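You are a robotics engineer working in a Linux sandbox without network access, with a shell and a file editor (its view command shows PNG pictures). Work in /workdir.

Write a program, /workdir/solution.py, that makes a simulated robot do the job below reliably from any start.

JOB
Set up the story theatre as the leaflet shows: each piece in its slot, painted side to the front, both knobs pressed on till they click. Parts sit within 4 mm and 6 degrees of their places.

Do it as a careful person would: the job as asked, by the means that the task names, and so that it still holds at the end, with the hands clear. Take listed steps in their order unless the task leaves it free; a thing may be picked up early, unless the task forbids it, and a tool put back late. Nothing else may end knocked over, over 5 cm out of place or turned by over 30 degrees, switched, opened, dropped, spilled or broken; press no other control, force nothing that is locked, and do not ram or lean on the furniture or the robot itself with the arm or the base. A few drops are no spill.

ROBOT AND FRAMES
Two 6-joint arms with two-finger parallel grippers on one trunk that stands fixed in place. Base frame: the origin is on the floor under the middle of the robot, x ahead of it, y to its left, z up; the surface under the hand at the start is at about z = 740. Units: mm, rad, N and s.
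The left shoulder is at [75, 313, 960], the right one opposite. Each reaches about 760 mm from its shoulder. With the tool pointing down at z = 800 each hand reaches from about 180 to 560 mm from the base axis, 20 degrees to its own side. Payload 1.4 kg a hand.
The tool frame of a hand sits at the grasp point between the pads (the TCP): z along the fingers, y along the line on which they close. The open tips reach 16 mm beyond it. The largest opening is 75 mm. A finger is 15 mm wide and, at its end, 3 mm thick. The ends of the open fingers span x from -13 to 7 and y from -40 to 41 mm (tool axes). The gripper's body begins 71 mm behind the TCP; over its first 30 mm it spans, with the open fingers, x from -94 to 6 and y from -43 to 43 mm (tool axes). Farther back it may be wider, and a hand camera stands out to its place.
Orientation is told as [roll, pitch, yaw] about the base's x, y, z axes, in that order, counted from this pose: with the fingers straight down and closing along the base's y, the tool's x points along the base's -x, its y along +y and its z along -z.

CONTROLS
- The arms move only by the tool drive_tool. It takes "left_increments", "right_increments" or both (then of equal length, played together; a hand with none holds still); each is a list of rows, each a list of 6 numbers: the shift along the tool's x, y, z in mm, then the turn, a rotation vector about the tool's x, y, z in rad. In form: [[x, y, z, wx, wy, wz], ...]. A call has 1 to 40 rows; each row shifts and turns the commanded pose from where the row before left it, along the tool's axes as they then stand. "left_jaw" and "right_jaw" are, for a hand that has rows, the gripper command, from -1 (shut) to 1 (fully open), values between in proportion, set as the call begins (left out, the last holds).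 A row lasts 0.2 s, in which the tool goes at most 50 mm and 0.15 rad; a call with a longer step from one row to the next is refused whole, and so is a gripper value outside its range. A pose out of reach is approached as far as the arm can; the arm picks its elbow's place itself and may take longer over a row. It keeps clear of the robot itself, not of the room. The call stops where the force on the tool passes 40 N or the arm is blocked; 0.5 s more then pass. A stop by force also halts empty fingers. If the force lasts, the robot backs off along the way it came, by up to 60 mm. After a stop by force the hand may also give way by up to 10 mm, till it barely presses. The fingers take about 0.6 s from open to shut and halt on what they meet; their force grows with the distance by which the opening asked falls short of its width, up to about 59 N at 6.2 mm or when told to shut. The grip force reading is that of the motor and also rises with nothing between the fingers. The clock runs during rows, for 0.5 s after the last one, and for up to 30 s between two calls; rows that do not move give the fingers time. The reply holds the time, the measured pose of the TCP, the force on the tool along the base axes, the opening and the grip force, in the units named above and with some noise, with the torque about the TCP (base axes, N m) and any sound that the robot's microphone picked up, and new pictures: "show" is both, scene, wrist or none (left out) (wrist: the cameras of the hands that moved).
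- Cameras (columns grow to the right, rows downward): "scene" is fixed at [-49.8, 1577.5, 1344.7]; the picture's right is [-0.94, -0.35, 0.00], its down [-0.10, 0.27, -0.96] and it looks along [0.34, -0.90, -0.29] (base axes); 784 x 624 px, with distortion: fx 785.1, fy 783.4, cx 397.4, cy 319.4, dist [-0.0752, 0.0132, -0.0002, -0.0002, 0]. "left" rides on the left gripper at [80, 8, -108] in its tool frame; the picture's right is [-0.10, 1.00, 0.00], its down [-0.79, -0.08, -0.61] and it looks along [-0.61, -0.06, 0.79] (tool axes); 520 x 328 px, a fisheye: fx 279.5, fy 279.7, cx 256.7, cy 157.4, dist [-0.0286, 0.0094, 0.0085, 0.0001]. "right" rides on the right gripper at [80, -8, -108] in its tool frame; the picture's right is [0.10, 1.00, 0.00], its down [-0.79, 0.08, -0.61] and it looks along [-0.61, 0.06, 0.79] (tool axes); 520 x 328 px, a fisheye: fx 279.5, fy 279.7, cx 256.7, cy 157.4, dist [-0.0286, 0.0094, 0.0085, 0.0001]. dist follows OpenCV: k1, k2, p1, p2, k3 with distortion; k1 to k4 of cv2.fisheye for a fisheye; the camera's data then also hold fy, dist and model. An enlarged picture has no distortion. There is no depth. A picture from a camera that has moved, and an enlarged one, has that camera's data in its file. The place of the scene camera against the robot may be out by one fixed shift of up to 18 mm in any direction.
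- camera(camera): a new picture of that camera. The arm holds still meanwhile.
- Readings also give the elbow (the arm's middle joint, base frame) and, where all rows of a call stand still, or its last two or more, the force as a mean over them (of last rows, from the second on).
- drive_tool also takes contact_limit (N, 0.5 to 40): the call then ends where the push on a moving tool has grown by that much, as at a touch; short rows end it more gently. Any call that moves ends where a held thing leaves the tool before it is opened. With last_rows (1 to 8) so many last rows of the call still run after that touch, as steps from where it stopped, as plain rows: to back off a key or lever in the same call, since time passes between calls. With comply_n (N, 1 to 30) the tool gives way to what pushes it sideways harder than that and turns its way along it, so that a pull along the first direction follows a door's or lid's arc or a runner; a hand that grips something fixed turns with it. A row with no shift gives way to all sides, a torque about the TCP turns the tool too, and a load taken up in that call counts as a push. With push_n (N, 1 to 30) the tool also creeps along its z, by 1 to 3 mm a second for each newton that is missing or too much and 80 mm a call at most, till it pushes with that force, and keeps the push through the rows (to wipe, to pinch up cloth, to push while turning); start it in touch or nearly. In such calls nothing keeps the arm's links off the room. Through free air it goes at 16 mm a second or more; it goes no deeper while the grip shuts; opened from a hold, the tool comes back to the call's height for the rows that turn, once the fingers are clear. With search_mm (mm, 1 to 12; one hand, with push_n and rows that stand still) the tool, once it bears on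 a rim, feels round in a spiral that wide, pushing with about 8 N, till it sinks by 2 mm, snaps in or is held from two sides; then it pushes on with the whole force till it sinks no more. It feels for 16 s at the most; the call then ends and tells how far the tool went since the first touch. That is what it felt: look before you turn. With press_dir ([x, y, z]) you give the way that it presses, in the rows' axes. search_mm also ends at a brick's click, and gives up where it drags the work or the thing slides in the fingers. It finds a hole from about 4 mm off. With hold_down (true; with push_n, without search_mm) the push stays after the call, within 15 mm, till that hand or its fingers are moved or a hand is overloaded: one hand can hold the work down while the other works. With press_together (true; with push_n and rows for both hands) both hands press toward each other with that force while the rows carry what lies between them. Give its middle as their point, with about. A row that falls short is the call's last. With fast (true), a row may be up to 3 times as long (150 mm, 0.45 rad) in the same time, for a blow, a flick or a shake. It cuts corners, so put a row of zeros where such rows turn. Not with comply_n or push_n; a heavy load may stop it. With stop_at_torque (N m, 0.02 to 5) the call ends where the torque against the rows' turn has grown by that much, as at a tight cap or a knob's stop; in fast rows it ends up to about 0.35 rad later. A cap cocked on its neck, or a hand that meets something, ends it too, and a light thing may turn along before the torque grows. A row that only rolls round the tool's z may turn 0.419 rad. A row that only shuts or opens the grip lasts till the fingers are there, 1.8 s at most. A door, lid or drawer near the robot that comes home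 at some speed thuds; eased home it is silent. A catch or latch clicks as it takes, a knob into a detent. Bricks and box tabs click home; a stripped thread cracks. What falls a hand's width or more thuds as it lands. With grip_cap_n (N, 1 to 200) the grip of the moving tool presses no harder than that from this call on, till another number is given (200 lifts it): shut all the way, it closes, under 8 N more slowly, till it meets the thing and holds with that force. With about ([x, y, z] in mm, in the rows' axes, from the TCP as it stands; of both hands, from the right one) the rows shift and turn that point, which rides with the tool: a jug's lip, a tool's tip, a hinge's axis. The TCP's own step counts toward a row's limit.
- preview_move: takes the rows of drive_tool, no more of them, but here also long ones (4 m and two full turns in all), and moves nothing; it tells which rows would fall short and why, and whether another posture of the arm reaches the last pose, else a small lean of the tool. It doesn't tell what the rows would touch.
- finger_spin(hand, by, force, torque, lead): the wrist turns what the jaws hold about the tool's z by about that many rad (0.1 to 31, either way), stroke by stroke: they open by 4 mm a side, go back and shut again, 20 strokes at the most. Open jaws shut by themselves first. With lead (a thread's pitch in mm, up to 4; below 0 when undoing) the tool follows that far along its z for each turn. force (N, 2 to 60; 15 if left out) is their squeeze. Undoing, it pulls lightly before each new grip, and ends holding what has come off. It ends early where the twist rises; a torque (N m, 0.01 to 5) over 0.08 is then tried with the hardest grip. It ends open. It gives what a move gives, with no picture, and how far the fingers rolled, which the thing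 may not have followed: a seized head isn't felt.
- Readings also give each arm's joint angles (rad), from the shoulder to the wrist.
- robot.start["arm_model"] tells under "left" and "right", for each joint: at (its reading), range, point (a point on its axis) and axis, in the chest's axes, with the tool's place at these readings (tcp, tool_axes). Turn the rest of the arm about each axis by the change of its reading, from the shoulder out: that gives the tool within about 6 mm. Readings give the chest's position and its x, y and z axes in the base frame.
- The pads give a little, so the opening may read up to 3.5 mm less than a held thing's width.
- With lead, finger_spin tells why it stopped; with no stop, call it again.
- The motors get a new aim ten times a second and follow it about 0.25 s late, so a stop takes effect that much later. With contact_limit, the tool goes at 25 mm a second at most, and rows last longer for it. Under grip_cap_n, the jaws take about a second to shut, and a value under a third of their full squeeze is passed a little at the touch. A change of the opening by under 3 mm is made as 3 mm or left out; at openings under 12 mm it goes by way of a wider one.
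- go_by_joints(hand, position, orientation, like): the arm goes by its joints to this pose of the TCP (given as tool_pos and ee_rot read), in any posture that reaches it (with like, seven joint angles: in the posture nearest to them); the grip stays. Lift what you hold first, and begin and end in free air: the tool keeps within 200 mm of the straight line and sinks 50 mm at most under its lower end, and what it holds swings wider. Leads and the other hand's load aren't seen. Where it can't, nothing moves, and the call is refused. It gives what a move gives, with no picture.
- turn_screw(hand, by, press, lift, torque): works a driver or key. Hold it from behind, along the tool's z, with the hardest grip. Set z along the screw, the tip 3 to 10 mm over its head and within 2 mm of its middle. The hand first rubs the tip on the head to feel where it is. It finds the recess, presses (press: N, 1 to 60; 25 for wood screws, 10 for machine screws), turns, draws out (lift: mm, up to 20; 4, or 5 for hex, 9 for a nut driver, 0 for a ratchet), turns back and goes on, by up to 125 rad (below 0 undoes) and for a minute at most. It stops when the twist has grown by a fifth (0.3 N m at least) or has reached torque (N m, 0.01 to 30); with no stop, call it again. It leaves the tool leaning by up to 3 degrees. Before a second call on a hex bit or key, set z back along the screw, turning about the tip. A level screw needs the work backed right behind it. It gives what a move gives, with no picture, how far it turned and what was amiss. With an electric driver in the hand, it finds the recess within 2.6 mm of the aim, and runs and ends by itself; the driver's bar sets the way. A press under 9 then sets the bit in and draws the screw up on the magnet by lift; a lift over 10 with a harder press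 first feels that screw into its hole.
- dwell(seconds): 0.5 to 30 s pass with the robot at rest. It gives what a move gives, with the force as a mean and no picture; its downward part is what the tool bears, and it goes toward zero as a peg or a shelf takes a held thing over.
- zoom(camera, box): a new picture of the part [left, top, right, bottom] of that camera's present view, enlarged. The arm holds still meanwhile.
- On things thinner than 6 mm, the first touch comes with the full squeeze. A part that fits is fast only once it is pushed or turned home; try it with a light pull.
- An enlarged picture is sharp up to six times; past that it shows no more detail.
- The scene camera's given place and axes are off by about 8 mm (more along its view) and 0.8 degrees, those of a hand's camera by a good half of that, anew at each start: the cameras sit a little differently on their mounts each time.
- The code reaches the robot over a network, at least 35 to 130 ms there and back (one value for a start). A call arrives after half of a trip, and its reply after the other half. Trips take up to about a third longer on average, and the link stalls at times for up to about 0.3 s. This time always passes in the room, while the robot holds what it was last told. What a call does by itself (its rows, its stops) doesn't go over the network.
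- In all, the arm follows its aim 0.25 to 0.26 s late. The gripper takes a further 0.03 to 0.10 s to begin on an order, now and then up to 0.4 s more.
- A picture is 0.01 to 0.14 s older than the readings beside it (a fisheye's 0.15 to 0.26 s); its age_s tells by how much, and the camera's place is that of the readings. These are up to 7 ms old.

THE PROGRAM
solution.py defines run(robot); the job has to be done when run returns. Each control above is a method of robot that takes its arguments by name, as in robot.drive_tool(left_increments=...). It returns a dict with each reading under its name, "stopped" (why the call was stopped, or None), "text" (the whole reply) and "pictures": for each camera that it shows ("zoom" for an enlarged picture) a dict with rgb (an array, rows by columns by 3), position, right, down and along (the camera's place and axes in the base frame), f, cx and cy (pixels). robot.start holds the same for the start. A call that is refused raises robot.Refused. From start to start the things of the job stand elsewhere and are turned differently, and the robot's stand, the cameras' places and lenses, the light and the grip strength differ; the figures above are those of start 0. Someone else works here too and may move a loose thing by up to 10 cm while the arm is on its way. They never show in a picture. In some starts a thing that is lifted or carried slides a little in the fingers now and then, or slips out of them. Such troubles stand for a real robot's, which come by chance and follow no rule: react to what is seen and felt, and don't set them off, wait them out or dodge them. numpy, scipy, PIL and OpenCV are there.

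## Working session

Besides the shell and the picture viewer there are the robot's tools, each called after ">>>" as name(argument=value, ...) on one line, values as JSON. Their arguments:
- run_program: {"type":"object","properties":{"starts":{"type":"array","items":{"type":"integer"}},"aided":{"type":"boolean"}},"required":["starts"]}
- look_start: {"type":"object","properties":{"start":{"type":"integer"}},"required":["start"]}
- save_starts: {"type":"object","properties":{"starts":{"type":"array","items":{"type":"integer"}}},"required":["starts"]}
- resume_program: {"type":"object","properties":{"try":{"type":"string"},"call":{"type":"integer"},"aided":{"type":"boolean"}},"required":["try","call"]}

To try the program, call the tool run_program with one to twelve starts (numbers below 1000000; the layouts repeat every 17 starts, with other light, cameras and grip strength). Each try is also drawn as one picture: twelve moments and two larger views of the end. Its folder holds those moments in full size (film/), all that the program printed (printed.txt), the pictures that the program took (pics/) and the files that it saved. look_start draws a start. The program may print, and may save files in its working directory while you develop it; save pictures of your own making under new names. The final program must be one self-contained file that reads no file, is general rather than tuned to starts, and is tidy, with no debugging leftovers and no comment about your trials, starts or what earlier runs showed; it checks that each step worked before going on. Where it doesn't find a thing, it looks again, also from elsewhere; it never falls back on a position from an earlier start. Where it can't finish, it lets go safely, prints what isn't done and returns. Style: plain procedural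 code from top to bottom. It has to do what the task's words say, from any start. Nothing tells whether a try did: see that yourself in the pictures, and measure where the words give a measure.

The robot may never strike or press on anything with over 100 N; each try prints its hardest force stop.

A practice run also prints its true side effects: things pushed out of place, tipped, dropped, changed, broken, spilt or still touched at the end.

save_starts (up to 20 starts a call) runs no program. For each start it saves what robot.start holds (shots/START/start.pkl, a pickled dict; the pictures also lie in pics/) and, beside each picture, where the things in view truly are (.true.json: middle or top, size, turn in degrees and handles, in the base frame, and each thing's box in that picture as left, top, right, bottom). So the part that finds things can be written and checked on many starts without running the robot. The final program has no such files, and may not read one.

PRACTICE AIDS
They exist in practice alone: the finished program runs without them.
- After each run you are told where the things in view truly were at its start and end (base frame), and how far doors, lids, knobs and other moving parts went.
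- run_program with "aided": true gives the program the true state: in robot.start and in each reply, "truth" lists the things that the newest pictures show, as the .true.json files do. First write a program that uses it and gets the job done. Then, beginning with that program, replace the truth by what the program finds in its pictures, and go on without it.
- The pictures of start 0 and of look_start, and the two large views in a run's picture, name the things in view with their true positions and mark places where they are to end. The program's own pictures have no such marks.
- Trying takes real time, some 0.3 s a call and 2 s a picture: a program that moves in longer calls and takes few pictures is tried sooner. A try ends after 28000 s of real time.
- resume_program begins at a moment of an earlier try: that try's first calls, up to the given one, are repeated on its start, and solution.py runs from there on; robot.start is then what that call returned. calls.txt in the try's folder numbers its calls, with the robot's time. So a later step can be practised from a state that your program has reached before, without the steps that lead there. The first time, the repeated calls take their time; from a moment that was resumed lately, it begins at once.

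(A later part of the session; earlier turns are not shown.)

```bash
cd /workdir && cat src/f_motion.py src/g_find.py
```

```text
# ---------------------------------------------------------------- moving

TABLE = 740
LEVERS = np.array([500, 450, 350, 280, 220, 130])  # about how far the hand sweeps for a rad of each joint
ROOM = make_model([block(150, 1000, -900, 900, 700, TABLE), block(-150, 135, -420, 420, 800, 895),
                   block(-150, 10, -80, 80, 895, 1700), block(700, 900, -900, 900, TABLE, 1100)], pitch=500)


def boxes_of(parts):
    """The solids' bounding boxes, stacked for clearance()."""
    solids = [(inv(T @ solid['T'] @ pose(*solid['middle'])), solid['half']) for model, T in parts
              for solid in model['solids']]
    return np.float32([T[:3] for T, _ in solids]), np.float32([half for _, half in solids])


def points_of(parts):
    return np.concatenate([apply(T, model['points']) for model, T in parts])


def clearance(points, boxes):
    """The least distance of the points from the boxes; below 0 where they reach into one."""
    frames, halves = boxes
    beyond = np.abs(frames[:, :, :3] @ np.float32(points.T) + frames[:, :, 3:]) - halves[:, :, None]
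    deepest = beyond.max(1)
    return deepest.min() if deepest.min() < 0 else np.sqrt((np.maximum(beyond, 0) ** 2).sum(1).min())


def obstacles(hand, without=()):
    return boxes_of(things(riders(hand) + list(without)) + robot_parts(OTHER[hand]) + [(ROOM, np.eye(4))])


def arm_points(hand, q, gap=None, load=()):
    """Surface points of the arm beyond the elbow, and of what it holds."""
    parts = arm_parts(hand, q, read_gap(hand) if gap is None else gap)
    return points_of(parts[:4] + parts[5:] + [(model, parts[0][1] @ local) for model, local in load])


def posture(hand, T):
    """The true joints for a true tool pose, and how far inside the limits that is."""
    q, margin = inverse(hand, T)
    read = q - joint_errors(hand)
    return q, min(margin, (read - LOWEST).min(), (HIGHEST - read).min())


def to_read(hand, T):
    """What the arm reads when its tool is truly at T."""
    return inv(correction(hand, inverse(hand, T)[0] - joint_errors(hand))) @ T


def drive(hand, path, rest=4, jaw=None, **options):
    """Go through these poses (as the arm reads them) and stand still for some rows."""
    poses = [read_tool(hand)] + list(path)
    rows = [untwist(inv(a) @ b).tolist() for a, b in zip(poses, poses[1:])] + [[0.0] * 6] * rest
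    if jaw is not None:
        options[hand + '_jaw'] = float(np.clip(jaw / 37.5 - 1, -1, 1))
    for first in range(0, len(rows), 40):
        reply = call('drive_tool', **{hand + '_increments': rows[first:first + 40]}, **options)
        if reply['stopped']:
            break
    return reply


def line_to(hand, T, step):
    """Poses, as the arm reads them, along the straight way to the true pose T."""
    start, end = read_tool(hand), to_read(hand, T)
    distance, angle = gap_between(start, end)
    count = int(max(distance, angle * 300) / step) + 1
    return [blend(start, end, i / count) for i in range(1, count + 1)]


def slide(hand, T, step=12, **options):
    return drive(hand, line_to(hand, T, step), **options)


def settle(hand, T, within=1.0, tries=4):
    """Take up what the soft joints have left of a move."""
    for _ in range(tries):
        distance, angle = gap_between(where(hand), T)
        if max(distance, angle * 100) < within:
            break
        slide(hand, T)


def set_jaw(hand, opening, **options):
    return drive(hand, [], 4, opening, **options)


def shortest_way(start, goal, scatter, room_at, weights, margin):
    """Waypoints to the goal over scattered points, with room to spare on the way; None if none are found.

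    The weights turn a point's numbers into mm. Near a cramped start or goal less room will do."""
    ends = [(end, 0.8 * min(room_at(end), 25) - 0.5) for end in (start, goal)]

    def free(point):
        return room_at(point) > min([margin] + [room + 0.1 * norm((point - end) * weights) for end, room in ends])

    def passable(a, b):
        count = int(norm((b - a) * weights) / 15) + 2
        return all(free(a + (b - a) * (i + 0.5) / count) for i in np.random.default_rng(0).permutation(count))

    nodes, checked = [start, goal], {}
    for effort in range(5):
        nodes += [point for point in scatter(effort) if free(point)] if effort else []
        cost = norm((np.array(nodes)[:, None] - nodes) * weights) + 60
        for _ in range(150):
            for pair in (pair for pair, good in checked.items() if not good):
                cost[pair] = cost[pair[::-1]] = np.inf
            before, chain = dijkstra(cost, indices=1, return_predecessors=True)[1], [0]
            while chain[-1] != 1 and before[chain[-1]] >= 0:
                chain.append(before[chain[-1]])
            if chain[-1] != 1:
                break
            for pair in zip(chain, chain[1:]):
                if pair not in checked:
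                    checked[pair] = passable(nodes[pair[0]], nodes[pair[1]])
                if not checked[pair]:
                    break
            else:
                return [nodes[i] for i in chain[1:]]
    return None


def route(hand, goal):
    """Joint waypoints that keep the arm and its load clear of everything."""
    start, boxes, load, random = true_joints(hand), obstacles(hand), group(hand), np.random.default_rng(0)

    def scatter(effort):
        lifted = [posture(hand, shifted(forward(hand, q), random.normal(0, 0.2 * up, 3) + (0, 0, up)))[0]
                  for q in (start, goal) for up in range(20, 200, 15)]
        between = start + (goal - start) * random.uniform(-0.1, 1.1, (100, 1)) - (0, 0.2, 0, 0, 0, 0)
        postures = lifted + list(between + random.normal(0, 0.1 * effort, (100, 6)))
        return [q for q in postures if (q - LOWEST).min() > 0.08 and (HIGHEST - q).min() > 0.08 and
                np.allclose(inverse(hand, forward(hand, q))[0], q, atol=0.01)]

    return shortest_way(start, goal, scatter, lambda q: clearance(arm_points(hand, q, load=load), boxes), LEVERS, 18)


def park(hand):
    travel(hand, pose(270, 400 * SIDE[hand], 1010) @ DOWN, 30)


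def make_room(hand, poses, room=25):
    """Park the other arm if it is empty and in the way of this one at any of these tool poses."""
    other = boxes_of(robot_parts(OTHER[hand]))
    if not riders(OTHER[hand]) and min(
            clearance(arm_points(hand, posture(hand, T)[0], load=group(hand)), other) for T in poses) < room:
        park(OTHER[hand])


def travel(hand, T, within=3.0, jaw=None):
    """Bring the tool to a true pose through free air."""
    goal, margin = posture(hand, T)
    way = route(hand, goal) if margin > 0 else None
    if way is None:
        raise Trouble(f'the {hand} hand has no clear way')
    for q in way:
        a, b = read_joints(hand), q - joint_errors(hand)
        fine = [forward(hand, a + (b - a) * share) for share in np.linspace(0, 1, 21)]
        count = int(max(max(d / 28, turn / 0.09) for d, turn in map(gap_between, fine, fine[1:])) * 20) + 1
        reply = drive(hand, [forward(hand, a + (b - a) * i / count) for i in range(1, count + 1)], jaw=jaw)
        if reply['stopped']:
            raise Trouble(f'the {hand} arm was stopped on its way', *sorted(STATE['found']))
        settle(hand, forward(hand, q), within if q is way[-1] else 10, 2)


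def press(hand, force, moves=(), rest=4, **options):
    """Push straight down with this force, while the tool goes through poses given in its present frame."""
    down = (where(hand)[:3, :3].T @ (0, 0, -1)).tolist()
    return drive(hand, [read_tool(hand) @ T for T in moves], rest, push_n=force, press_dir=down, **options)


# ---------------------------------------------------------------- finding things

COLOURS = {'table': (0.05, 0.14), 'wall': (-0.03, -0.02), 'green': (-0.22, -0.52), 'wood': (0.22, -0.42),
           'cream': (0.06, -0.18), 'blue': (-0.55, 0.55), 'yellow': (0.22, -1.5), 'red': (1.3, -0.3),
           'leaf': (-0.5, -1.2), 'sky': (-0.22, 0.1)}  # log(red / green), log(blue / green)
# how far a fallen part may be tipped about its x axis, in degrees
TUMBLES = {**dict.fromkeys(SLOTS, (0, 25, 50, 70, 90, 105, -25, -50, -70, -90, -105)), 'arch': (0, 90),
           **dict.fromkeys(PILLARS, (0, 40, 60, 77, 90, 103)), **dict.fromkeys(KNOBS, (0, 90))}
CELL, CORNER = 4, np.array([100, -760])  # the plan of the table: mm a cell, and its first cell


def colour_classes(view):
    """Each pixel's nearest colour, as its place in COLOURS; -1 where it is too dark to tell."""
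    if 'classes' not in view:
        rgb = cv2.GaussianBlur(view['rgb'].astype(np.float32), (0, 0), 0.8) + 8
        chroma = np.log(rgb[..., ::2] / rgb[..., 1:2])
        classes = norm(chroma[:, :, None] - np.float32(list(COLOURS.values()))).argmin(2)
        view['classes'] = np.where((rgb.max(2) < 85) & (norm(chroma) < 0.45), -1, classes)
    return view['classes']


def plan_of(view, height):
    """The colours that the view shows on a level plane, as a mask for each."""
    cells = CORNER + CELL * np.stack(np.meshgrid(np.arange(180), np.arange(380)), 2)
    uv = pixels(view, np.dstack([cells, np.full(cells.shape[:2], height)]))
    seen = in_picture(view, uv)
    u, v = np.int32(uv * seen[..., None] + 0.5).transpose(2, 0, 1)
    classes = np.where(seen, colour_classes(view)[v, u], -1)
    return {colour: np.float32(classes == i) for i, colour in enumerate(COLOURS)}


def likely_places(view, colour, height, size, count=2):
    """Poses where a rectangle of this colour, with another colour round it, fits the view best."""
    plan = plan_of(view, height)
    evidence = 2 * plan[colour] - sum(plan.values())
    reach = int(norm(size) / 2 / CELL) + 6
    offsets = CELL * np.stack(np.meshgrid(*[np.arange(-reach, reach + 1)] * 2), 2)
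    turns, scores = np.arange(0, np.pi, 5 * DEG), []
    for turn in turns:
        beyond = (np.abs(offsets @ pose(rz=turn)[:2, :2]) - np.array(size) / 2).max(2)
        body, ring = np.float32(beyond < 0), np.float32((beyond > 4) & (beyond < 20))
        scores.append(cv2.filter2D(0.6 * evidence + 0.4 * plan[colour], -1, body / body.sum(), borderType=0) +
                      cv2.filter2D(0.5 * plan['table'] - plan[colour], -1, ring / ring.sum(), borderType=0))
    scores, places = np.array(scores), []
    for _ in range(count):
        k, row, column = np.unravel_index(scores.argmax(), scores.shape)
        if scores[k, row, column] > 0.35:
            places.append(pose(*(CORNER + CELL * np.array([column, row])), height, rz=turns[k]))
        scores[:, max(row - 10, 0):row + 11, max(column - 10, 0):column + 11] = -1
    return places


def find_carrier(view, name):
    """Seek the stage, the board or the tray anywhere in this view."""
    model, at, trials = MODELS[name], AT[name], []
    colour = {'stage': 'green', 'board': 'wood', 'tray': 'cream'}[name]
    for T in likely_places(view, colour, CARRIERS[name], (model['high'] - model['low'])[:2], 1):
        for turn in np.arange(0, 2 * np.pi, np.pi if name == 'stage' else np.pi / 2):
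            x, P = STATE['x'].copy(), STATE['P'].copy()
            x[at] = *T[:2, 3], yaw_of(T) + turn
            P[at], P[:, at] = 0, 0
            P[at, at] = np.diag([500, 500, 2.0]) ** 2
            trials.append(trial_fit(view, name, group(name), [], x, P, slack(8, 8, 8, 2.5, 2.5, 3)))
    share, x, P = max(trials, key=lambda trial: trial[0], default=(0, None, None))
    note('find', view, name, [round(t[0], 2) for t in trials])
    if share > 0.55:
        STATE.update(x=x, P=P)
        STATE['found'].add(name)
    refresh(view)
    return share > 0.55


def visible(view, points, scene):
    """Which points the view's camera has in sight."""
    eye = view['T'][:3, 3]
    nearer = points + 2 * (eye - points) / norm(eye - points)[:, None]
    return in_picture(view, pixels(view, points), 8) & ~hidden(eye, nearer, scene)


def viewpoint(hand, points, distance, toward=(0, 0, 1), keep_off=(), seed=0):
    """A tool pose from which this hand's camera sees the points, if it can be from that side and distance."""
    random, middle, now = np.random.default_rng(seed), points.mean(0), true_joints(hand)
    lens, toward, poses, options = STATE['lens'][hand], np.array(toward) / norm(toward), [where(hand)], []
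    for way in toward + random.normal(0, 0.6, (2500, 3)):
        sight_line = pose(rx=random.uniform(-0.25, 0.25), ry=-random.uniform(0.17, 0.42))
        T = pose(ry=math.atan2(norm(way[:2]), way[2]), rz=math.atan2(way[1], way[0])) @ \
            pose(z=distance * random.uniform(0.95, 1.5) ** 2, rz=random.uniform(-np.pi, np.pi)) @ DOWN @ sight_line.T
        poses.append(shifted(T @ pose(*-lens['seat'][:3, 3]), middle))
    for T in poses:
        q, margin = posture(hand, T)
        way = apply(T, lens['seat'][:3, 3]) - middle
        aside = 1 - (T[:3, :3] @ lens['seat'][:3, 2]) @ -way / norm(way)
        if margin > 0.1 and way[2] > 0.25 * norm(way) and abs(T[1, 3]) < 600:
            options.append((way @ toward / norm(way) - 0.7 * abs(math.log(norm(way) / distance)) - aside -
                            0.06 * norm(q - now) + 0.08 * (T is poses[0]), q, T))
    boxes = boxes_of(things(riders(hand)) + robot_parts(OTHER[hand]) + list(keep_off) + [(ROOM, np.eye(4))])
    scene, best = things() + robot_parts(OTHER[hand]), []
    for score, q, T in sorted(options, key=lambda option: -option[0]):
        if len(best) < 25 and clearance(arm_points(hand, q, load=group(hand)), boxes) > 35:
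            seen = visible(dict(lens, T=T @ lens['seat']), points, scene + arm_parts(hand, q, read_gap(hand))[1:4])
            best.append((score + 1.5 * seen.mean(), T))
    if not best:
        raise Trouble(f'no place for the {hand} camera')
    return max(best, key=lambda option: option[0])[1]


def lookouts(hand):
    """Tool poses high over the table that differ in every joint."""
    s = SIDE[hand]
    return [pose(x, s * y, 1010, s * roll * DEG, -tilt * DEG, s * yaw * DEG) @ DOWN for x, y, roll, tilt, yaw in (
        (300, 330, 0, 15, 0), (330, 170, 0, 10, -50), (340, 260, -15, 0, 55), (290, 400, 0, 3, -10),
        (380, 120, -10, 20, -20), (390, 420, 0, 20, 10))]


def find_table_edge(view):
    """The line x = a + b y along the table's near edge, if this view shows enough of it."""
    plan = plan_of(view, TABLE)
    table = cv2.erode(plan['table'], np.ones((3, 3), np.uint8))
    rows = np.flatnonzero(table.any(1))
    first = table[rows].argmax(1)
    y, x = CORNER[1] + CELL * rows, CORNER[0] + CELL * (first - 2)
    keep = (np.abs(y) < 400) & (x < 420) & (plan['wood'][rows, np.maximum(first - 5, 0)] > 0)
    if keep.sum() > 40:
        slope, offset = theilslopes(x[keep], y[keep], method='joint')[:2]
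        STATE['edge'] = offset, slope


def inside_table(points):
    """How far the points lie behind the table's near edge."""
    return points[..., 0] - STATE['edge'][0] - STATE['edge'][1] * points[..., 1]


def support_at(xy):
    """The carrier or the table under a point, and the height of its top."""
    for name in STATE['found']:
        if (np.abs(apply(inv(where(name)), (*xy, 0))[:2]) < MODELS[name]['high'][:2]).all():
            return name, CARRIERS[name]
    return 'table', TABLE


def loose_fit(view, name, guess, spread):
    """Fit the arch or a knob, standing near a guess; gives how well its edges and its colour are met, and the pose."""
    guess = pose(*guess[:2, 3], support_at(guess[:2, 3])[1], rz=yaw_of(guess))
    T, share, _ = fit([view], group(name), guess, slack(*spread, 0.7, 0.3, 0.3, 3), things([name]))
    model = MODELS[name]
    body = apply(T, 0.85 * model['points'] + 0.15 * (model['low'] + model['high']) / 2)
    seen = visible(view, body, things([name]) + placed(view['robot'], view['T']))
    u, v = np.int32(pixels(view, body[seen]) + 0.5).T
    coloured = np.sum(colour_classes(view)[v, u] == list(COLOURS).index(LOOSE[name])) / max(seen.sum(), 0.6 * len(body))
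    note('loose', view, name, share, coloured, seen.mean(), T[:3, 3])
    return share * min(coloured / 0.4, 1), T


def find_loose(view, name, least=0.6):
    """Seek the arch or a knob, standing upright, where it was and then anywhere in this view."""
    refresh(view)
    found = [loose_fit(view, name, where(name), (3, 3))] if name in STATE['on'] else []
    if not found or found[0][0] < 0.8:
        mask = cv2.morphologyEx(np.uint8(plan_of(view, 760)[LOOSE[name]]), cv2.MORPH_CLOSE, np.ones((3, 3), np.uint8))
        count, labels = cv2.connectedComponents(mask)
        for label in range(1, count):
            cells = np.float32(CORNER + CELL * np.argwhere(labels == label)[:, ::-1])
            middle, size, turn = cv2.minAreaRect(cells)
            if (150 < max(size) < 330 and min(size) < 90) if name == 'arch' else (8 < min(size) and max(size) < 50):
                guess = pose(*middle, rz=(turn + 90 * (size[1] > size[0])) * DEG)
                found.append(loose_fit(view, name, guess, (8 + max(270 - max(size), 0) / 2 * (name == 'arch'), 8)))
    others = [where(other) for other in KNOBS if other != name and other in STATE['on']]
    found = [(share, T) for share, T in found if share > least and all(gap_between(T, other)[0] > 15 for other in others)]
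    if found:
        T = max(found, key=lambda option: option[0])[1]
        put(name, support_at(T[:2, 3])[0], T)
    return bool(found)


def sight_carriers(view):
    return [name for name in sorted(STATE['found']) if sight(view, name)]


def new_edges(view):
    """For each of eight directions, how near each pixel is to an edge that no known thing accounts for."""
    eye, size = view['T'][:3, 3], view['f'] / 300
    covered, known = np.zeros((2, *view['rgb'].shape[:2]), np.uint8)
    for model, T in things(CARRIERS) + placed(view['robot'], view['T']):
        for solid in model['solids']:
            corners = apply(T @ solid['T'], [(*xy, z) for xy in solid['polygon'] for z in solid['span']])
            if ((corners - eye) @ view['T'][:3, 2]).min() > 20:
                cv2.fillConvexPoly(covered, cv2.convexHull(np.int32(pixels(view, corners))), 1)
    for name in STATE['found']:
        for u, v in np.int32(pixels(view, apply(where(name), MODELS[name]['edges'][:, :3]))):
            cv2.circle(known, (u, v), round(2.3 * size), 1, -1)
    covered = cv2.dilate(covered, np.ones((int(3 * size), int(3 * size)), np.uint8))
    nearness = 1 / (1 + (distances_from_edges(view['rgb'], (covered | known) == 0) / (2.5 * size)) ** 2)
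    return np.where(covered > 0, np.float32(0.3), nearness)


def edge_evidence(views, name, T, shifts):
    """How well a part at T, moved by each of the shifts, lies on new edges."""
    total = np.zeros(len(shifts))
    for view in views:
        rows = seen_edges(view, group(name), T, [], 60)
        if len(rows):
            uv = pixels(view, np.float32(apply(T, rows[:, :3]) + shifts[:, None]))
            inner = in_picture(view, uv)
            u, v = np.int32(uv * inner[..., None] + 0.5).transpose(2, 0, 1)
            total += np.where(inner, view['new'][direction_of(edge_motion(view, T, rows)[1]), v, u], 0.2).mean(1)
    return total / len(views)


def find_fallen(views, name, near, reach):
    """Seek a part that may lie or lean in any way round a point."""
    model, guesses, found = MODELS[name], [], []
    for view in views:
        view['new'] = new_edges(refresh(view))
    middle, steps = (model['low'] + model['high']) / 2, np.arange(-reach, reach, 4)
    spots = np.array([(x, y, support_at(near + (x, y))[1] - TABLE) for x in steps for y in steps if math.hypot(x, y) < reach])
    for tilt in TUMBLES[name]:
        for yaw in np.linspace(0, 2 * np.pi, int(norm(model['high'] - middle) * 0.7) + 12, endpoint=False):
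            T = pose(*near, rx=tilt * DEG, rz=yaw) @ pose(*-middle)
            T[2, 3] += TABLE - apply(T, model['points'])[:, 2].min()
            scores = edge_evidence(views, name, T, spots)
            guesses.append((scores.max(), shifted(T, spots[scores.argmax()])))
    guesses += [(1, where(carrier) @ local) for carrier, local in [('stage', seat_of(name)), *[HOMES.get(name)] * (name in HOMES)]]
    tried = []
    for _, guess in sorted(guesses, key=lambda guess: -guess[0]):
        if len(tried) < 12 and all(gap_between(guess, T)[0] > 12 or gap_between(guess, T)[1] > 0.3 for T in tried):
            tried.append(guess)
            T = guess
            for size in (1, 0.4):
                T, share, _ = fit(views, group(name), T, spread_about_middle(name, 3, 3, 3, 9, 9, 9) * size**2, things())
            found.append((share * edge_evidence(views, name, T, np.zeros((1, 3)))[0], T))
            note('  guess', round(share, 2), round(found[-1][0], 2), dg(untwist(T)))
    score, T = max(found, key=lambda option: option[0])
    note('fallen', name, score, T[:3, 3], T[2, :3])
    if score > 0.35:
        put(name, support_at(apply(T, middle)[:2])[0], T)
        STATE['fallen'].add(name)
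    return score > 0.35


def ring_round(point, radius):
    return np.c_[oval(*point, radius, sides=12), np.full(12, TABLE + 25)]


def search_views(near):
    """Pictures of the table round a point, if one is given, and then of all of it, from the empty hands."""
    hands = sorted((hand for hand in SIDE if not riders(hand)), key=lambda hand: near is not None and near[1] * SIDE[hand] < 0)
    places = [] if near is None else [(hands[0], 0), (hands[0], 1), (hands[-1], 2)]
    for hand, index in places + [(hand, index) for index in (3, 7, 6, 8, 4, 5) for hand in hands]:
        try:
            if index < 3:
                toward = ((-0.1, 0.3, 1), (-0.2, -0.4, 1), (-0.6, 0, 1))[index]
                T = viewpoint(hand, ring_round(near, 90), 310, toward, seed=index + 3 * STATE['troubles'])
            else:
                T = lookouts(hand)[index - 3]
            make_room(hand, [T])
            travel(hand, T, 30, 75)
        except Trouble:
            continue
        yield look(hand)


def seek_carrier(name):
    """Look from one place after another till a carrier is found."""
    for view in search_views(where(name)[:2, 3] if name in STATE['found'] else None):
        for other in sorted(STATE['found'] - {name}):
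            sight(view, other)
        if name in STATE['found'] and sight(view, name) or find_carrier(view, name):
            return
    raise Trouble(f'the {name} is nowhere to be seen')


def seek_part(name):
    """Look from one place after another till a lost part is found: first round where it was last, then farther."""
    if name in STATE['on']:
        return
    near, close, wide = STATE['lost'][name][:2, 3], [], []
    STATE['fallen'].discard(name)
    for view in search_views(near):
        sight_carriers(view)
        wide.append(view)
        if name in LOOSE and find_loose(view, name, 0.7):
            return
        if len(wide) <= 3:
            close.append(look(view['hand'], ring_round(near, 140)))
            if len(close) > 1 and find_fallen(close, name, near, 120):
                return
        if len(wide) in (3, 7) and find_fallen(wide[-3:], name, near, 280):
            return
    raise Trouble(f'the {name} is nowhere to be seen')


def survey():
    """Find everything, and learn the arms' errors by seeing the carriers from several postures."""
    STATE['on'].update(HOMES)
    seen_fingers = {hand: sight_fingers(look(hand)) for hand in SIDE}
    for hand, own in (('left', 'board'), ('right', 'tray')):
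        for index, T in enumerate(lookouts(hand)[:4]):
            make_room(hand, [T])
            travel(hand, T, 30)
            view = look(hand)
            seen_fingers[hand] = seen_fingers[hand] or sight_fingers(view)
            for name in (own, 'stage'):
                if name not in STATE['found'] or not sight(view, name):
                    find_carrier(view, name)
            if index and own in STATE['found']:
                find_table_edge(view)
            for name in LOOSE if 'tray' in STATE['found'] else ():
                find_loose(view, name)
    for name in CARRIERS:
        if name not in STATE['found']:
            seek_carrier(name)
    for name in LOOSE:
        STATE['lost'][name] = where('tray') @ pose(y=-40)
        seek_part(name)
    STATE.setdefault('edge', (points_of(things())[:, 0].min() - 10, 0))
    note(STATE['edge'], {n: dg(untwist(where(n)))[[0, 1, 5]].round() for n in (*CARRIERS, 'arch', *KNOBS)})
```

```bash
cd /workdir && cat src/h_job.py
```

```text
# ---------------------------------------------------------------- taking and letting go

# where the pads go (x, z), the thickness there, and in how many turns about z the part looks the same
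GRIPS = {'hare': (2, 16, 8, 1), 'duck': (0, 15, 8, 1), 'sheep': (1, 19, 8, 1), 'barn': (0, 30, 8, 1),
         'gate': (0, 22, 8, 1), 'tree': (0, 56, 8, 1), 'backdrop': (0, 75, 8, 1),
         'left curtain': (2, 70, 8, 1), 'right curtain': (-2, 70, 8, 1), 'arch': (0, 30, 12, 2),
         **dict.fromkeys(PILLARS, (0, 90, 22, 4)), **dict.fromkeys(KNOBS, (0, 11, 21, 12))}
TABS = {**{name: (slot[2], 8) for name, slot in SLOTS.items()}, **dict.fromkeys(PILLARS, (14, 14))}
DEPTHS = {**dict.fromkeys(TABS, TAB), 'arch': PEG_TOP - SHOULDER, **dict.fromkeys(KNOBS, PEG_TOP - SHOULDER - 16)}
PADS = pose(2, 0, -10)  # the tool, seen from the middle of its pads
SPARE = 16  # how much wider than a part the fingers open
# where else a fallen part can be pinched: x, z, the axis along which the fingers close, and the width
HOLDS = {**{name: [(0, -9, 'x', slot[2]), (0, 0, 'y', 8), (*GRIPS[name][:2], 'y', 8)] for name, slot in SLOTS.items()},
         'backdrop': [(x, z, 'y', 8) for x, z in ((-100, 15), (100, 15), (-90, 115), (90, 115), (0, 115), (0, -4))],
         'arch': [(x, 8, axis, width) for x in (-100, 100) for axis, width in (('z', 16), ('y', 22))],
         **dict.fromkeys(PILLARS, [(0, z, axis, 22) for z in (15, 40, 62) for axis in 'xy'])}
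for figure, z, width in (('hare', -2.5, 34), ('duck', -2.5, 34), ('sheep', -2.5, 34), ('barn', 8, 56), ('gate', 8, 44),
                         ('tree', -2.5, 38), ('tree', 20, 12)):
    HOLDS[figure].append((0, z, 'x', width))


def seat_of(name):
    """Where a part belongs, in the stage's frame."""
    if name in SLOTS:
        return pose(*SLOTS[name][:2])
    x = {'left': -122, 'right': 122, 'arch': 0}[name.split()[0]]
    return pose(x, -56, 0 if name in PILLARS else SHOULDER + 16 * (name in KNOBS))


def peg_tops():
    return [apply(where(pillar), (0, 0, PEG_TOP - 3))[:2] for pillar in PILLARS]


def goal_of(name):
    """Where a part belongs; of its look-alike turns, the one that is nearest to how it is now."""
    goal, step = where('stage') @ seat_of(name), 2 * np.pi / GRIPS[name][3]
    if name == 'arch':
        left, right = peg_tops()
        goal = pose(*(left + right) / 2, goal[2, 3], rz=math.atan2(*(right - left)[::-1]))
    return goal @ pose(rz=step * round(yaw_of(inv(goal) @ where(name)) / step))


def misfit(name):
    return untwist(inv(goal_of(name)) @ where(name))


def end_heights(name):
    """How far both ends of a part are above their places."""
    half = {'arch': 122, 'backdrop': 80}.get(name, 0)
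    return apply(inv(goal_of(name)) @ where(name), [(-half, 0, 0), (half, 0, 0)])[:, 2]


def sunk(name, left):
    """Whether a part is in its slot or on its pegs, with less than this left to go."""
    off = misfit(name)
    return end_heights(name).max() < left and off[2] > -6 and norm(off[:2]) < 10 and norm(off[3:]) < 0.3


def engaged(name):
    return sunk(name, DEPTHS[name] - 3)


def seated(name):
    return name in STATE['clicked'] if name in KNOBS else sunk(name, 3)


def backed_off(name, G):
    """The tool pose, in the part's frame, where the fingers are just clear of the part."""
    points = apply(inv(G), MODELS[name]['points'])
    between = points[(points[:, 0] < 20) & (points[:, 0] > points[:, 2] - 45)]
    return G @ pose(z=between[:, 2].min() - 26)


def fixed_boxes(*without):
    return boxes_of(things(without) + [(ROOM, np.eye(4))])


def pose_worth(hand, name, T, G, boxes, width=None):
    """How well the hand reaches the part at T with grasp G; below 0 if it doesn't."""
    q, margin = posture(hand, T @ G)
    if margin > 0.06:
        margin = min([margin] + [posture(hand, P)[1] + 0.03 for P in (shifted(T @ G, (0, 0, 35)), T @ backed_off(name, G))])
    if margin < 0.06:
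        return -1
    width = width or GRIPS[name][2]
    closing = points_of([part for spare in (0, SPARE / 2) for part in finger_parts(T @ G, width + spare)])
    room = clearance(np.r_[arm_points(hand, q, width + SPARE), closing], boxes)
    return min(margin, 0.35) + min(room, 8) / 80 if room > 2.5 else -1


def seating_worth(hand, name, T, G, boxes):
    """As pose_worth, but the part must also have room to be tilted into its slot."""
    worth = pose_worth(hand, name, T, G, boxes)
    return min(worth, max(corners_to_lead(hand, name, T, G), default=[-1])[0]) if worth > 0 and name in TABS else worth


def top_grasps(hand, name, goal, rate, tilts=range(-48, 25, 6)):
    """The grasps from above by which this hand brings a part to a goal, or to a look-alike turn of it."""
    x, z, width, turns = GRIPS[name]
    boxes, own, random = fixed_boxes(name), boxes_of(group(name)), np.random.default_rng(STATE['troubles'])
    angles, ups = np.arange(max(turns, 2)) * 2 * np.pi / max(turns, 2), (0, 12, 24) if z > 50 else (0, 3)
    for tilt, up, aside in itertools.product(tilts, ups, (0, -30, -55, -80, 30, 55, 80) if name == 'backdrop' else (0,)):
        grasps = {angle: pose(x + aside, 0, z + up, ry=tilt * DEG, rz=angle) @ DOWN @ PADS for angle in angles}
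        ends = {angle: rate(hand, name, goal, G, boxes) for angle, G in grasps.items()
                if clearance(points_of([(PALM, G), (CAMERA, G)]), own) > 8}
        for angle in ends:
            last, turn = max((worth - 0.01 * abs(wrap(other - angle)), other - angle) for other, worth in ends.items()
                             if other == angle or turns > 1)
            if last > 0:
                worth = last - abs(tilt + 12) / 250 - 0.1 * up / ups[-1] - abs(aside) / 500
                yield dict(hand=hand, G=grasps[angle], width=width, goal=goal @ pose(rz=turn), last=last,
                           worth=worth + 0.04 * STATE['troubles'] * random.random(), tilt=tilt, up=up + aside / 100)


def seating_grasps(name, hands=SIDE):
    return [grasp for hand in hands for grasp in top_grasps(hand, name, where('stage') @ seat_of(name), seating_worth)]


def choose_grasp(name, grasps):
    """Of these grasps the best one for the part as it stands now, or None."""
    boxes = fixed_boxes(name)
    grasps = [dict(grasp, first=pose_worth(grasp['hand'], name, where(name), grasp['G'], boxes)) for grasp in grasps]
    best = max((grasp for grasp in grasps if grasp['first'] > 0), key=lambda grasp: grasp['worth'] + 0.5 * grasp['first'],
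               default=None)
    if best: note('grasp', best['hand'], name, [round(best.get(k, 0), 2) for k in ('worth', 'tilt', 'up', 'first', 'last')])
    return best


def stray_grasps(name):
    """Ways to pick a part up just as it lies, the best first."""
    boxes, own, T, options = fixed_boxes(name), boxes_of(group(name)), where(name), []
    frames, random = {'x': pose(rz=np.pi / 2), 'y': np.eye(4), 'z': pose(rx=np.pi / 2)}, np.random.default_rng(STATE['troubles'])
    for (x, z, axis, width), turn, flip in itertools.product(HOLDS[name], range(0, 360, 15), (0, np.pi)):
        tips = pose(x, 0, z) @ frames[axis] @ pose(ry=turn * DEG) @ pose(rz=flip)
        slant = math.acos(np.clip(-(T @ tips)[2, 2], -1, 1))
        for hand in SIDE if slant < 65 * DEG else ():
            for depth in (8, 5, 2.5, 1):
                G = tips @ pose(z=depth - 16)
                worth = pose_worth(hand, name, shifted(T, (0, 0, 1.5)), G, boxes, width)
                if worth > 0 and clearance(finger_skin(G, width + 3), own) > 1 and \
                        clearance(points_of([(PALM, G), (CAMERA, G)]), own) > 8:
                    worth += min(depth, 4) / 20 - slant / 4 + 0.05 * STATE['troubles'] * random.random()
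                    options.append(dict(hand=hand, G=G, width=width, worth=worth))
                    break
    return sorted(options, key=lambda grasp: -grasp['worth'])


def check_part(hand, name):
    """Look whether a part is still where it was; if not, give up this approach."""
    parent, view = STATE['on'][name][0], look(hand)
    if parent == 'table':
        sight_carriers(view)
    elif parent in CARRIERS and not sight(view, parent):
        raise Trouble(f'the {parent} is not where it had been', parent)
    before = where(name)
    if name in STATE['fallen'] or parent in (*SIDE, 'stage'):
        seen = any(sight_thing([view], name, spread_about_middle(name, size, size, size, 2, 2, 2), 0.5) for size in (1.5, 5))
    elif name in LOOSE:
        seen = find_loose(view, name, 0.5)
    else:
        seen = sight_thing([view], name, slack(0.5, 0.3, 0.3, 0.3, 0.3, 0.5), 0.4)
    if not seen:
        if parent not in SIDE:
            lose(name)
        raise Trouble(f'the {name} is not where it had been')
    step = 2 * np.pi / GRIPS[name][3]
    put(name, STATE['on'][name][0], where(name) @ pose(rz=step * round(yaw_of(inv(where(name)) @ before) / step)))
    if gap_between(before, where(name))[0] > 7:
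        raise Trouble(f'the {name} has moved')


def grip(name, grasp):
    """Close a hand on a part."""
    hand, G, width, near = grasp['hand'], grasp['G'], grasp['width'], backed_off(name, grasp['G'])
    make_room(hand, [where(name) @ G, where(name) @ near])
    travel(hand, where(name) @ near, 6, width + SPARE)
    check_part(hand, name)
    settle(hand, where(name) @ near, 3, 2)
    try:
        if slide(hand, where(name) @ G @ pose(z=-3), 8)['stopped']:
            raise Trouble(f'the fingers met something on the way to the {name}')
        check_part(hand, name)
        settle(hand, where(name) @ G, 1.6, 3)
        note('at grasp', de(where(name) @ G, where(hand)))
        set_jaw(hand, 0)
        note('shut', read_gap(hand), de(where(name) @ G, where(hand)))
        if not width - 4 < read_gap(hand) < width + 3:
            set_jaw(hand, width + SPARE)
            raise Trouble(f'the grip on the {name} is wrong')
    except Trouble:
        slide(hand, where(hand) @ inv(G) @ near)
        raise
    off = untwist(inv(where(name) @ G) @ where(hand))
    put(name, hand, where(hand) @ inv(G @ twist(off * (1, 0, 1, 0, 1, 0))))
    STATE['width'][hand] = width
    STATE['fallen'].discard(name)


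def take(name, grasp):
    """Grip a part and lift it, unless it only has to be pressed home."""
    parent, hand = STATE['on'][name][0], grasp['hand']
    stays = parent == 'stage' and engaged(name)
    grip(name, grasp)
    if parent in CARRIERS:
        disturb(parent, 1)
    if not stays:
        slide(hand, shifted(where(hand), (0, 0, 30)), 3)
        note('lifted', forces(hand), read_gap(hand), STATE['reply']['stopped'])


def release(hand, name):
    """Open the fingers and draw them back."""
    G = inv(where(name)) @ where(hand)
    set_jaw(hand, STATE['width'][hand] + SPARE - 2)
    note('opened', de(where(name) @ G, where(hand)))
    settle(hand, where(name) @ G, 3, 1)
    slide(hand, where(name) @ backed_off(name, G), 6)


def let_go(hand, name, parent):
    put(name, parent, where(name))
    release(hand, name)
    if parent in CARRIERS:
        disturb(parent, 1)


def tool_for(name, T):
    """The tool pose that brings the held part to T."""
    return T @ inv(STATE['on'][name][1])


def sight_held(views, name):
    """See how a part sits between the fingers, in which it may have slid and turned."""
    about_pads, turns = adjoint(inv(STATE['on'][name][1]) @ inv(PADS)), 0.1 if name in KNOBS else 1
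    for size, least in ((0.7, 0.65), (2, 0.5), (6, 0.5), (12, 0.5))[name not in KNOBS:]:
        spread = slack(size, 0.4, size, 0.8 * turns, 1.5 * size * turns, 0.8 * turns)
        if sight_thing(views, name, about_pads @ spread @ about_pads.T, least):
            return
    raise Trouble(f'the {name} is not seen in the fingers')


def free_spots(name, parents):
    """Poses in which a part can stand on the tray or the table, the roomiest and nearest first."""
    points, spots = MODELS[name]['points'], []
    for parent in parents:
        fittings = [(dict(solids=MODELS[parent]['solids'][:-1]), where(parent))] if parent == 'tray' else []
        boxes = boxes_of(things([name, parent]) + fittings)
        grid = [range(-120, 121, 10)] * 2 if parent == 'tray' else [range(240, 561, 40), range(-520, 521, 40)]
        for x, y, yaw in itertools.product(*grid, range(0, 180, 15) if name == 'arch' else (0,)):
            T = where(parent) @ pose(x, y, TABLE * (parent == 'table') - points[:, 2].min(), rz=yaw * DEG)
            room = min(clearance(apply(T, points), boxes), inside_table(apply(T, points)).min() - 10, 30)
            if room > 6:
                spots.append((room - gap_between(T, where(name))[0] / 50, T))
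    chosen = []
    for _, T in sorted(spots, key=lambda spot: -spot[0]):
        if len(chosen) < 25 and all(gap_between(T, other)[0] > 35 for other in chosen):
            chosen.append(T)
    return chosen


def set_down(hand, name, T):
    """Stand the held part on the table or on a carrier."""
    parent, height = support_at(T[:2, 3])
    make_room(hand, [tool_for(name, T)])
    travel(hand, tool_for(name, shifted(T, (0, 0, 30))), 5)
    sight_carriers(look(hand))
    slide(hand, tool_for(name, shifted(T, (0, 0, 4))), 5)
    press(hand, 2, rest=10)
    let_go(hand, name, parent)
    put(name, parent, pose(*where(name)[:2, 3], height, rz=yaw_of(where(name))))


def move_to_spot(name, spots):
    """Stand the arch or a knob on the first of these spots that a hand can bring it to.

    A knob that lies on its side is set down leaning, and rights itself."""
    lying = name in KNOBS and where(name)[2, 2] < 0.8
    for T in spots:
        goal, tilts = (shifted(pose(z=4, ry=24 * DEG), T[:3, 3]), range(-72, 73, 6)) if lying else (T, range(-48, 25, 6))
        grasp = choose_grasp(name, [grasp for hand in SIDE for grasp in top_grasps(hand, name, goal, pose_worth, tilts)])
        if grasp:
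            take(name, grasp)
            set_down(grasp['hand'], name, grasp['goal'])
            return check_part(grasp['hand'], name)
    raise Trouble(f'the {name} cannot be set down anywhere')


def meeting_place(giver, name, held, width, grasps):
    """A pose in the air where the other hand can take a held part by one of these grasps, and that grasp; or None."""
    taker, random, boxes = OTHER[giver], np.random.default_rng(STATE['troubles']), fixed_boxes(name)
    fingers = KDTree(np.r_[finger_skin(held, width), finger_skin(held, width + SPARE)])
    grasps = [grasp for grasp in sorted(grasps, key=lambda grasp: -grasp['worth']) if grasp['hand'] == taker and all(
        fingers.query(finger_skin(grasp['G'], grasp['width'] + spare))[0].min() > 5 for spare in (0, SPARE))][:12]
    poses = [twist(np.r_[random.uniform((300, -130, 960), (460, 130, 1060)), turn])
             for turn in Rotation.random(3000 if grasps else 1, random).as_rotvec()]
    poses = [(margin, T) for margin, T in ((posture(giver, T @ held)[1], T) for T in poses) if margin > 0.2]
    options = [(min(margin, posture(taker, T @ grasp['G'])[1], 0.4) + 0.5 * grasp['worth'], T, grasp)
               for (margin, T), grasp in itertools.product(poses, grasps)]
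    for _, T, grasp in sorted(options, key=lambda option: -option[0])[:150]:
        giving = [posture(giver, T @ G) for G in (held, backed_off(name, held))]
        taking = [posture(taker, T @ G) for G in (grasp['G'], backed_off(name, grasp['G']))]
        if min(margin for _, margin in giving + taking) > 0.15:
            arms = [arm_parts(giver, giving[0][0], width + SPARE), arm_parts(taker, taking[0][0], grasp['width'] + SPARE)]
            points = [points_of(arm[:4] + arm[5:]) for arm in arms]
            apart = min(clearance(own, boxes_of(other[:2] + other[4:])) for own, other in zip(points, arms[::-1]))
            if apart > 12 and clearance(np.r_[(*points, apply(T, MODELS[name]['points']))], boxes) > 30:
                return T, grasp
    return None


def hand_over(name):
    """Pass a part to the other hand, which takes it by a grasp that seats it."""
    giver = STATE['on'][name][0]
    sight_held([look(giver)], name)
    meeting = meeting_place(giver, name, inv(STATE['on'][name][1]), STATE['width'][giver], seating_grasps(name, [OTHER[giver]]))
    if not meeting:
        raise Trouble(f'the {name} cannot be handed over')
    T, grasp = meeting
    note('meeting', dg(untwist(T)), grasp['tilt'], grasp['up'], grasp['last'])
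    make_room(giver, [tool_for(name, T)], 40)
    travel(giver, tool_for(name, T), 10)
    grip(name, grasp)
    release(giver, name)
    park(giver)


# ---------------------------------------------------------------- fitting a part into its place

def watch(hand, name, poses):
    """Bring the other hand's camera to where it sees the held part's place, clear of the arm at these part poses."""
    marks = [(x, -4, z) for x in np.array([-0.9, 0.9]) * MODELS[name]['low'][0] for z in (1, 8, 14, 20, 28)]
    arms = [part for T in poses for part in arm_parts(hand, posture(hand, tool_for(name, T))[0], read_gap(hand))]
    toward = where('stage')[:3, :3] @ (0.5 * SIDE[hand], -1, 0.7)
    for seed in range(3):
        T = viewpoint(OTHER[hand], np.r_[apply(poses[0], marks), apply(poses[1], marks)], 240 + 60 * seed, toward, arms, seed)
        if route(OTHER[hand], posture(OTHER[hand], T)[0]):
            return travel(OTHER[hand], T, 30)


def surroundings(name):
    """Points round a part and its place, for an enlarged picture."""
    corners = np.array(list(itertools.product(*zip(MODELS[name]['low'] - 25, MODELS[name]['high'] + 25))))
    return np.r_[apply(where(name), corners), apply(goal_of(name), corners * (1, 1, 0) - (0, 0, 40 * (name not in TABS)))]


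def stage_views(hand, name):
    """Pictures of a part and its place from both hands. A knob goes by the arch, which sways with the pillars."""
    views, level = [look(hand), look(OTHER[hand], surroundings(name))], -100
    if name in KNOBS:
        level = SHOULDER + 0.5
        disturb('stage', 2)
    views = [view for view in views if sight(view, 'stage', [name], level)]
    if not views:
        raise Trouble('the stage is not where it had been', 'stage')
    return views


def measure(hand, name):
    """See the held part and what it goes onto."""
    views = stage_views(hand, name)
    for pillar in PILLARS if name == 'arch' else ():
        sight_thing(views, pillar, slack(0.15, 0.15, 0.1, 0.7, 0.7, 1))
    sight_held(views, name)
    note('measured', name, dg(misfit(name)), norm(np.subtract(*peg_tops())) if name == 'arch' else '')


def leaning(name, goal, corner, lean, dip, inset_x, inset_y, height=0.0):
    """The part's pose with one corner of its tab lowest, at this height over a point within the slot's corner."""
    half = np.array(TABS[name]) / 2
    tip = np.r_[half * corner, -TAB]
    return goal @ pose(*(half - (inset_x, inset_y)) * corner, height, -corner[1] * lean, corner[0] * dip) @ pose(*-tip)


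def corners_to_lead(hand, name, goal, G):
    """Ways to tilt a part over its slot that have room and are in reach: worth, corner, lean and dip."""
    boxes, options = fixed_boxes(name, 'stage'), []
    homeward = np.clip((STATE['stage place'][:2] - where('stage')[:2, 3]) @ goal[:2, :2], -10, 10)
    for corner, size in itertools.product(itertools.product((1, -1), repeat=2), (1, 0.7)):
        dip, lean = size * np.arctan(np.array([2.6 if name in PILLARS else 7 if name == 'backdrop' else 3.2, 2.6]) / TABS[name])
        q, margin = posture(hand, leaning(name, goal, corner, lean, dip, -8, -8) @ G)
        if margin > 0.05:
            room = clearance(arm_points(hand, q, GRIPS[name][2], [(MODELS[name], inv(G))]), boxes)
            worth = size * (min(margin, 0.35) + min(room, 25) / 250 + homeward @ corner / 1000)
            options += [(worth, corner, lean, dip)] * int(room > 6)
    return sorted(options, reverse=True)


def insert_tab(hand, name, attempt):
    """Set a corner of the tab into the slot, slide it against the slot's end and then its side, and stand it up."""
    options = corners_to_lead(hand, name, goal_of(name), inv(STATE['on'][name][1]))
    if not options:
        raise Trouble(f'no room to tilt the {name}')
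    _, corner, lean, dip = options[attempt // 2 % len(options)]
    aim, tip = np.array([lean, dip, 3.5, 2.8]), np.r_[np.array(TABS[name]) / 2 * corner, -TAB]

    def tool(*key):
        return tool_for(name, leaning(name, goal_of(name), corner, *key))

    def tip_at():
        """How far the leading corner is within the slot's end and its side, and above the stage."""
        return (apply(inv(goal_of(name)) @ where(name), tip) - tip * (1, 1, 0)) * (-corner[0], -corner[1], 1)

    def shift_aim(by, rows=5):
        moves = [inv(tool(*aim)) @ tool(*(aim + np.array(by) * i / rows)) for i in range(1, rows + 1)]
        aim[:] += by
        reply = press(hand, 1.5, moves, 2)
        note(' key', aim[2:], tip_at(), dg(misfit(name))[3:], forces(hand), reply['stopped'])

    def push_to_wall(axis):
        for _ in range(4):
            left = tip_at()[axis] + 1
            if left < 0.3 or aim[2 + axis] < -30:
                break
            shift_aim(-np.eye(4)[2 + axis] * min(3 + 1.5 * left, 10))

    make_room(hand, [tool(lean, dip, -8, -8), tool(lean, 0, -8, -8)], 12)
    slide(hand, tool(*aim, 9), 8)
    sight(look(hand), 'stage')
    slide(hand, tool(*aim, 1.5), 3)
    settle(hand, tool(*aim, 1), 1.2, 3)
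    note('corner', corner, lean / DEG, tip_at())
    for _ in range(4):
        height = tip_at()[2]
        shift_aim((0, 0, 0, 0))
        if height - 0.5 < tip_at()[2] < -0.3:
            break
    push_to_wall(0)
    shift_aim((0, -dip, 0, 0), 8)
    push_to_wall(1)
    disturb('stage', 2)
    measure(hand, name)
    note('  true', tip_at())
    if tip_at()[:2].min() < -1.5:
        return
    for axis in np.flatnonzero(tip_at()[:2] > 1.5):
        push_to_wall(axis)
    shift_aim((-lean / 2, 0, -aim[2] / 2, 0), 6)
    shift_aim((-lean / 2, 0, -aim[2] / 2, -aim[3] / 3), 6)
    shift_aim((0, 0, -aim[2], -aim[3]))
    disturb('stage', 2)


def catch_peg(hand, name, attempt):
    """Bring a hole just over its peg, by sight, and lower it lightly. The arch goes on one end after the other."""
    caught = end_heights(name) < DEPTHS[name] - 3
    lead = (1 if caught[0] else -1) if caught.any() else (-1, 1)[attempt // 2 % 2]

    def over(height):
        goal = goal_of(name)
        if name == 'arch':
            rise = -7 - height if caught.any() else 7
            goal = goal @ pose(lead * norm(np.subtract(*peg_tops())) / 2, ry=lead * rise / 244) @ pose(-lead * 122)
        return tool_for(name, shifted(goal, (0, 0, DEPTHS[name] + height)))

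    slide(hand, over(5), 4)
    measure(hand, name)
    slide(hand, over(2), 2)
    settle(hand, over(1.5), 0.7, 5)
    note('over', lead, caught, de(over(1.5), where(hand)))
    for _ in range(3):
        height = misfit(name)[2]
        reply = press(hand, 1.5, rest=8)
        note(' peck', dg(misfit(name)), forces(hand), reply['stopped'])
        if height - 0.5 < misfit(name)[2] < DEPTHS[name] + 4:
            break
    disturb('stage', 1)


def press_home(hand, name, force):
    """Push a part down in its place, upright and rocking a little."""
    now, upright = where(hand), shifted(goal_of(name), (0, 0, misfit(name)[2]))
    moves = [inv(now) @ blend(now, tool_for(name, upright), i / 3) for i in (1, 2, 3)]
    moves += [inv(now) @ tool_for(name, upright @ pose(3 * math.sin(t), 3 * math.sin(2 * t)))
              for t in np.linspace(0, 2 * np.pi, 13)[1:]]
    reply = press(hand, force, moves, 3)
    note('pressed', dg(misfit(name)), forces(hand), reply['stopped'])
    disturb('stage', 1.5)


def press_till_click(hand, name):
    """Push a knob down its peg, harder and harder, keeping it upright over its place."""
    for force in (6, 10, 14, 18, 22, 26, 29):
        if seated(name) or norm(misfit(name)[:2]) > 12:
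            break
        now, upright = where(hand), tool_for(name, shifted(goal_of(name), (0, 0, misfit(name)[2])))
        STATE['heard'] = ''
        reply = press(hand, force, [inv(now) @ blend(now, upright, i / 3) for i in (1, 2, 3)], 7)
        note('knob', force, dg(misfit(name)), forces(hand), reply['stopped'])
        if 'snap' in STATE['heard'] or 'click' in STATE['heard']:
            STATE['clicked'].add(name)


def fit_part(hand, name):
    """Get the held part into its place and press it home; one that sticks half way is left to settle."""
    presses = 0
    for attempt in range(10):
        if name in TABS and not engaged(name):
            if misfit(name)[2] < TAB + 4:
                slide(hand, shifted(where(hand), (0, 0, TAB + 8 - misfit(name)[2])), 4)
            insert_tab(hand, name, attempt)
        if engaged(name):
            presses += 1
            if name in KNOBS:
                press_till_click(hand, name)
            else:
                press_home(hand, name, 3 + 3 * presses)
        elif name not in TABS:
            catch_peg(hand, name, attempt)
        if name in STATE['clicked']:
            return
        measure(hand, name)
        if seated(name) or presses > 2 and engaged(name):
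            return
    raise Trouble(f'the {name} does not go into its place')
```

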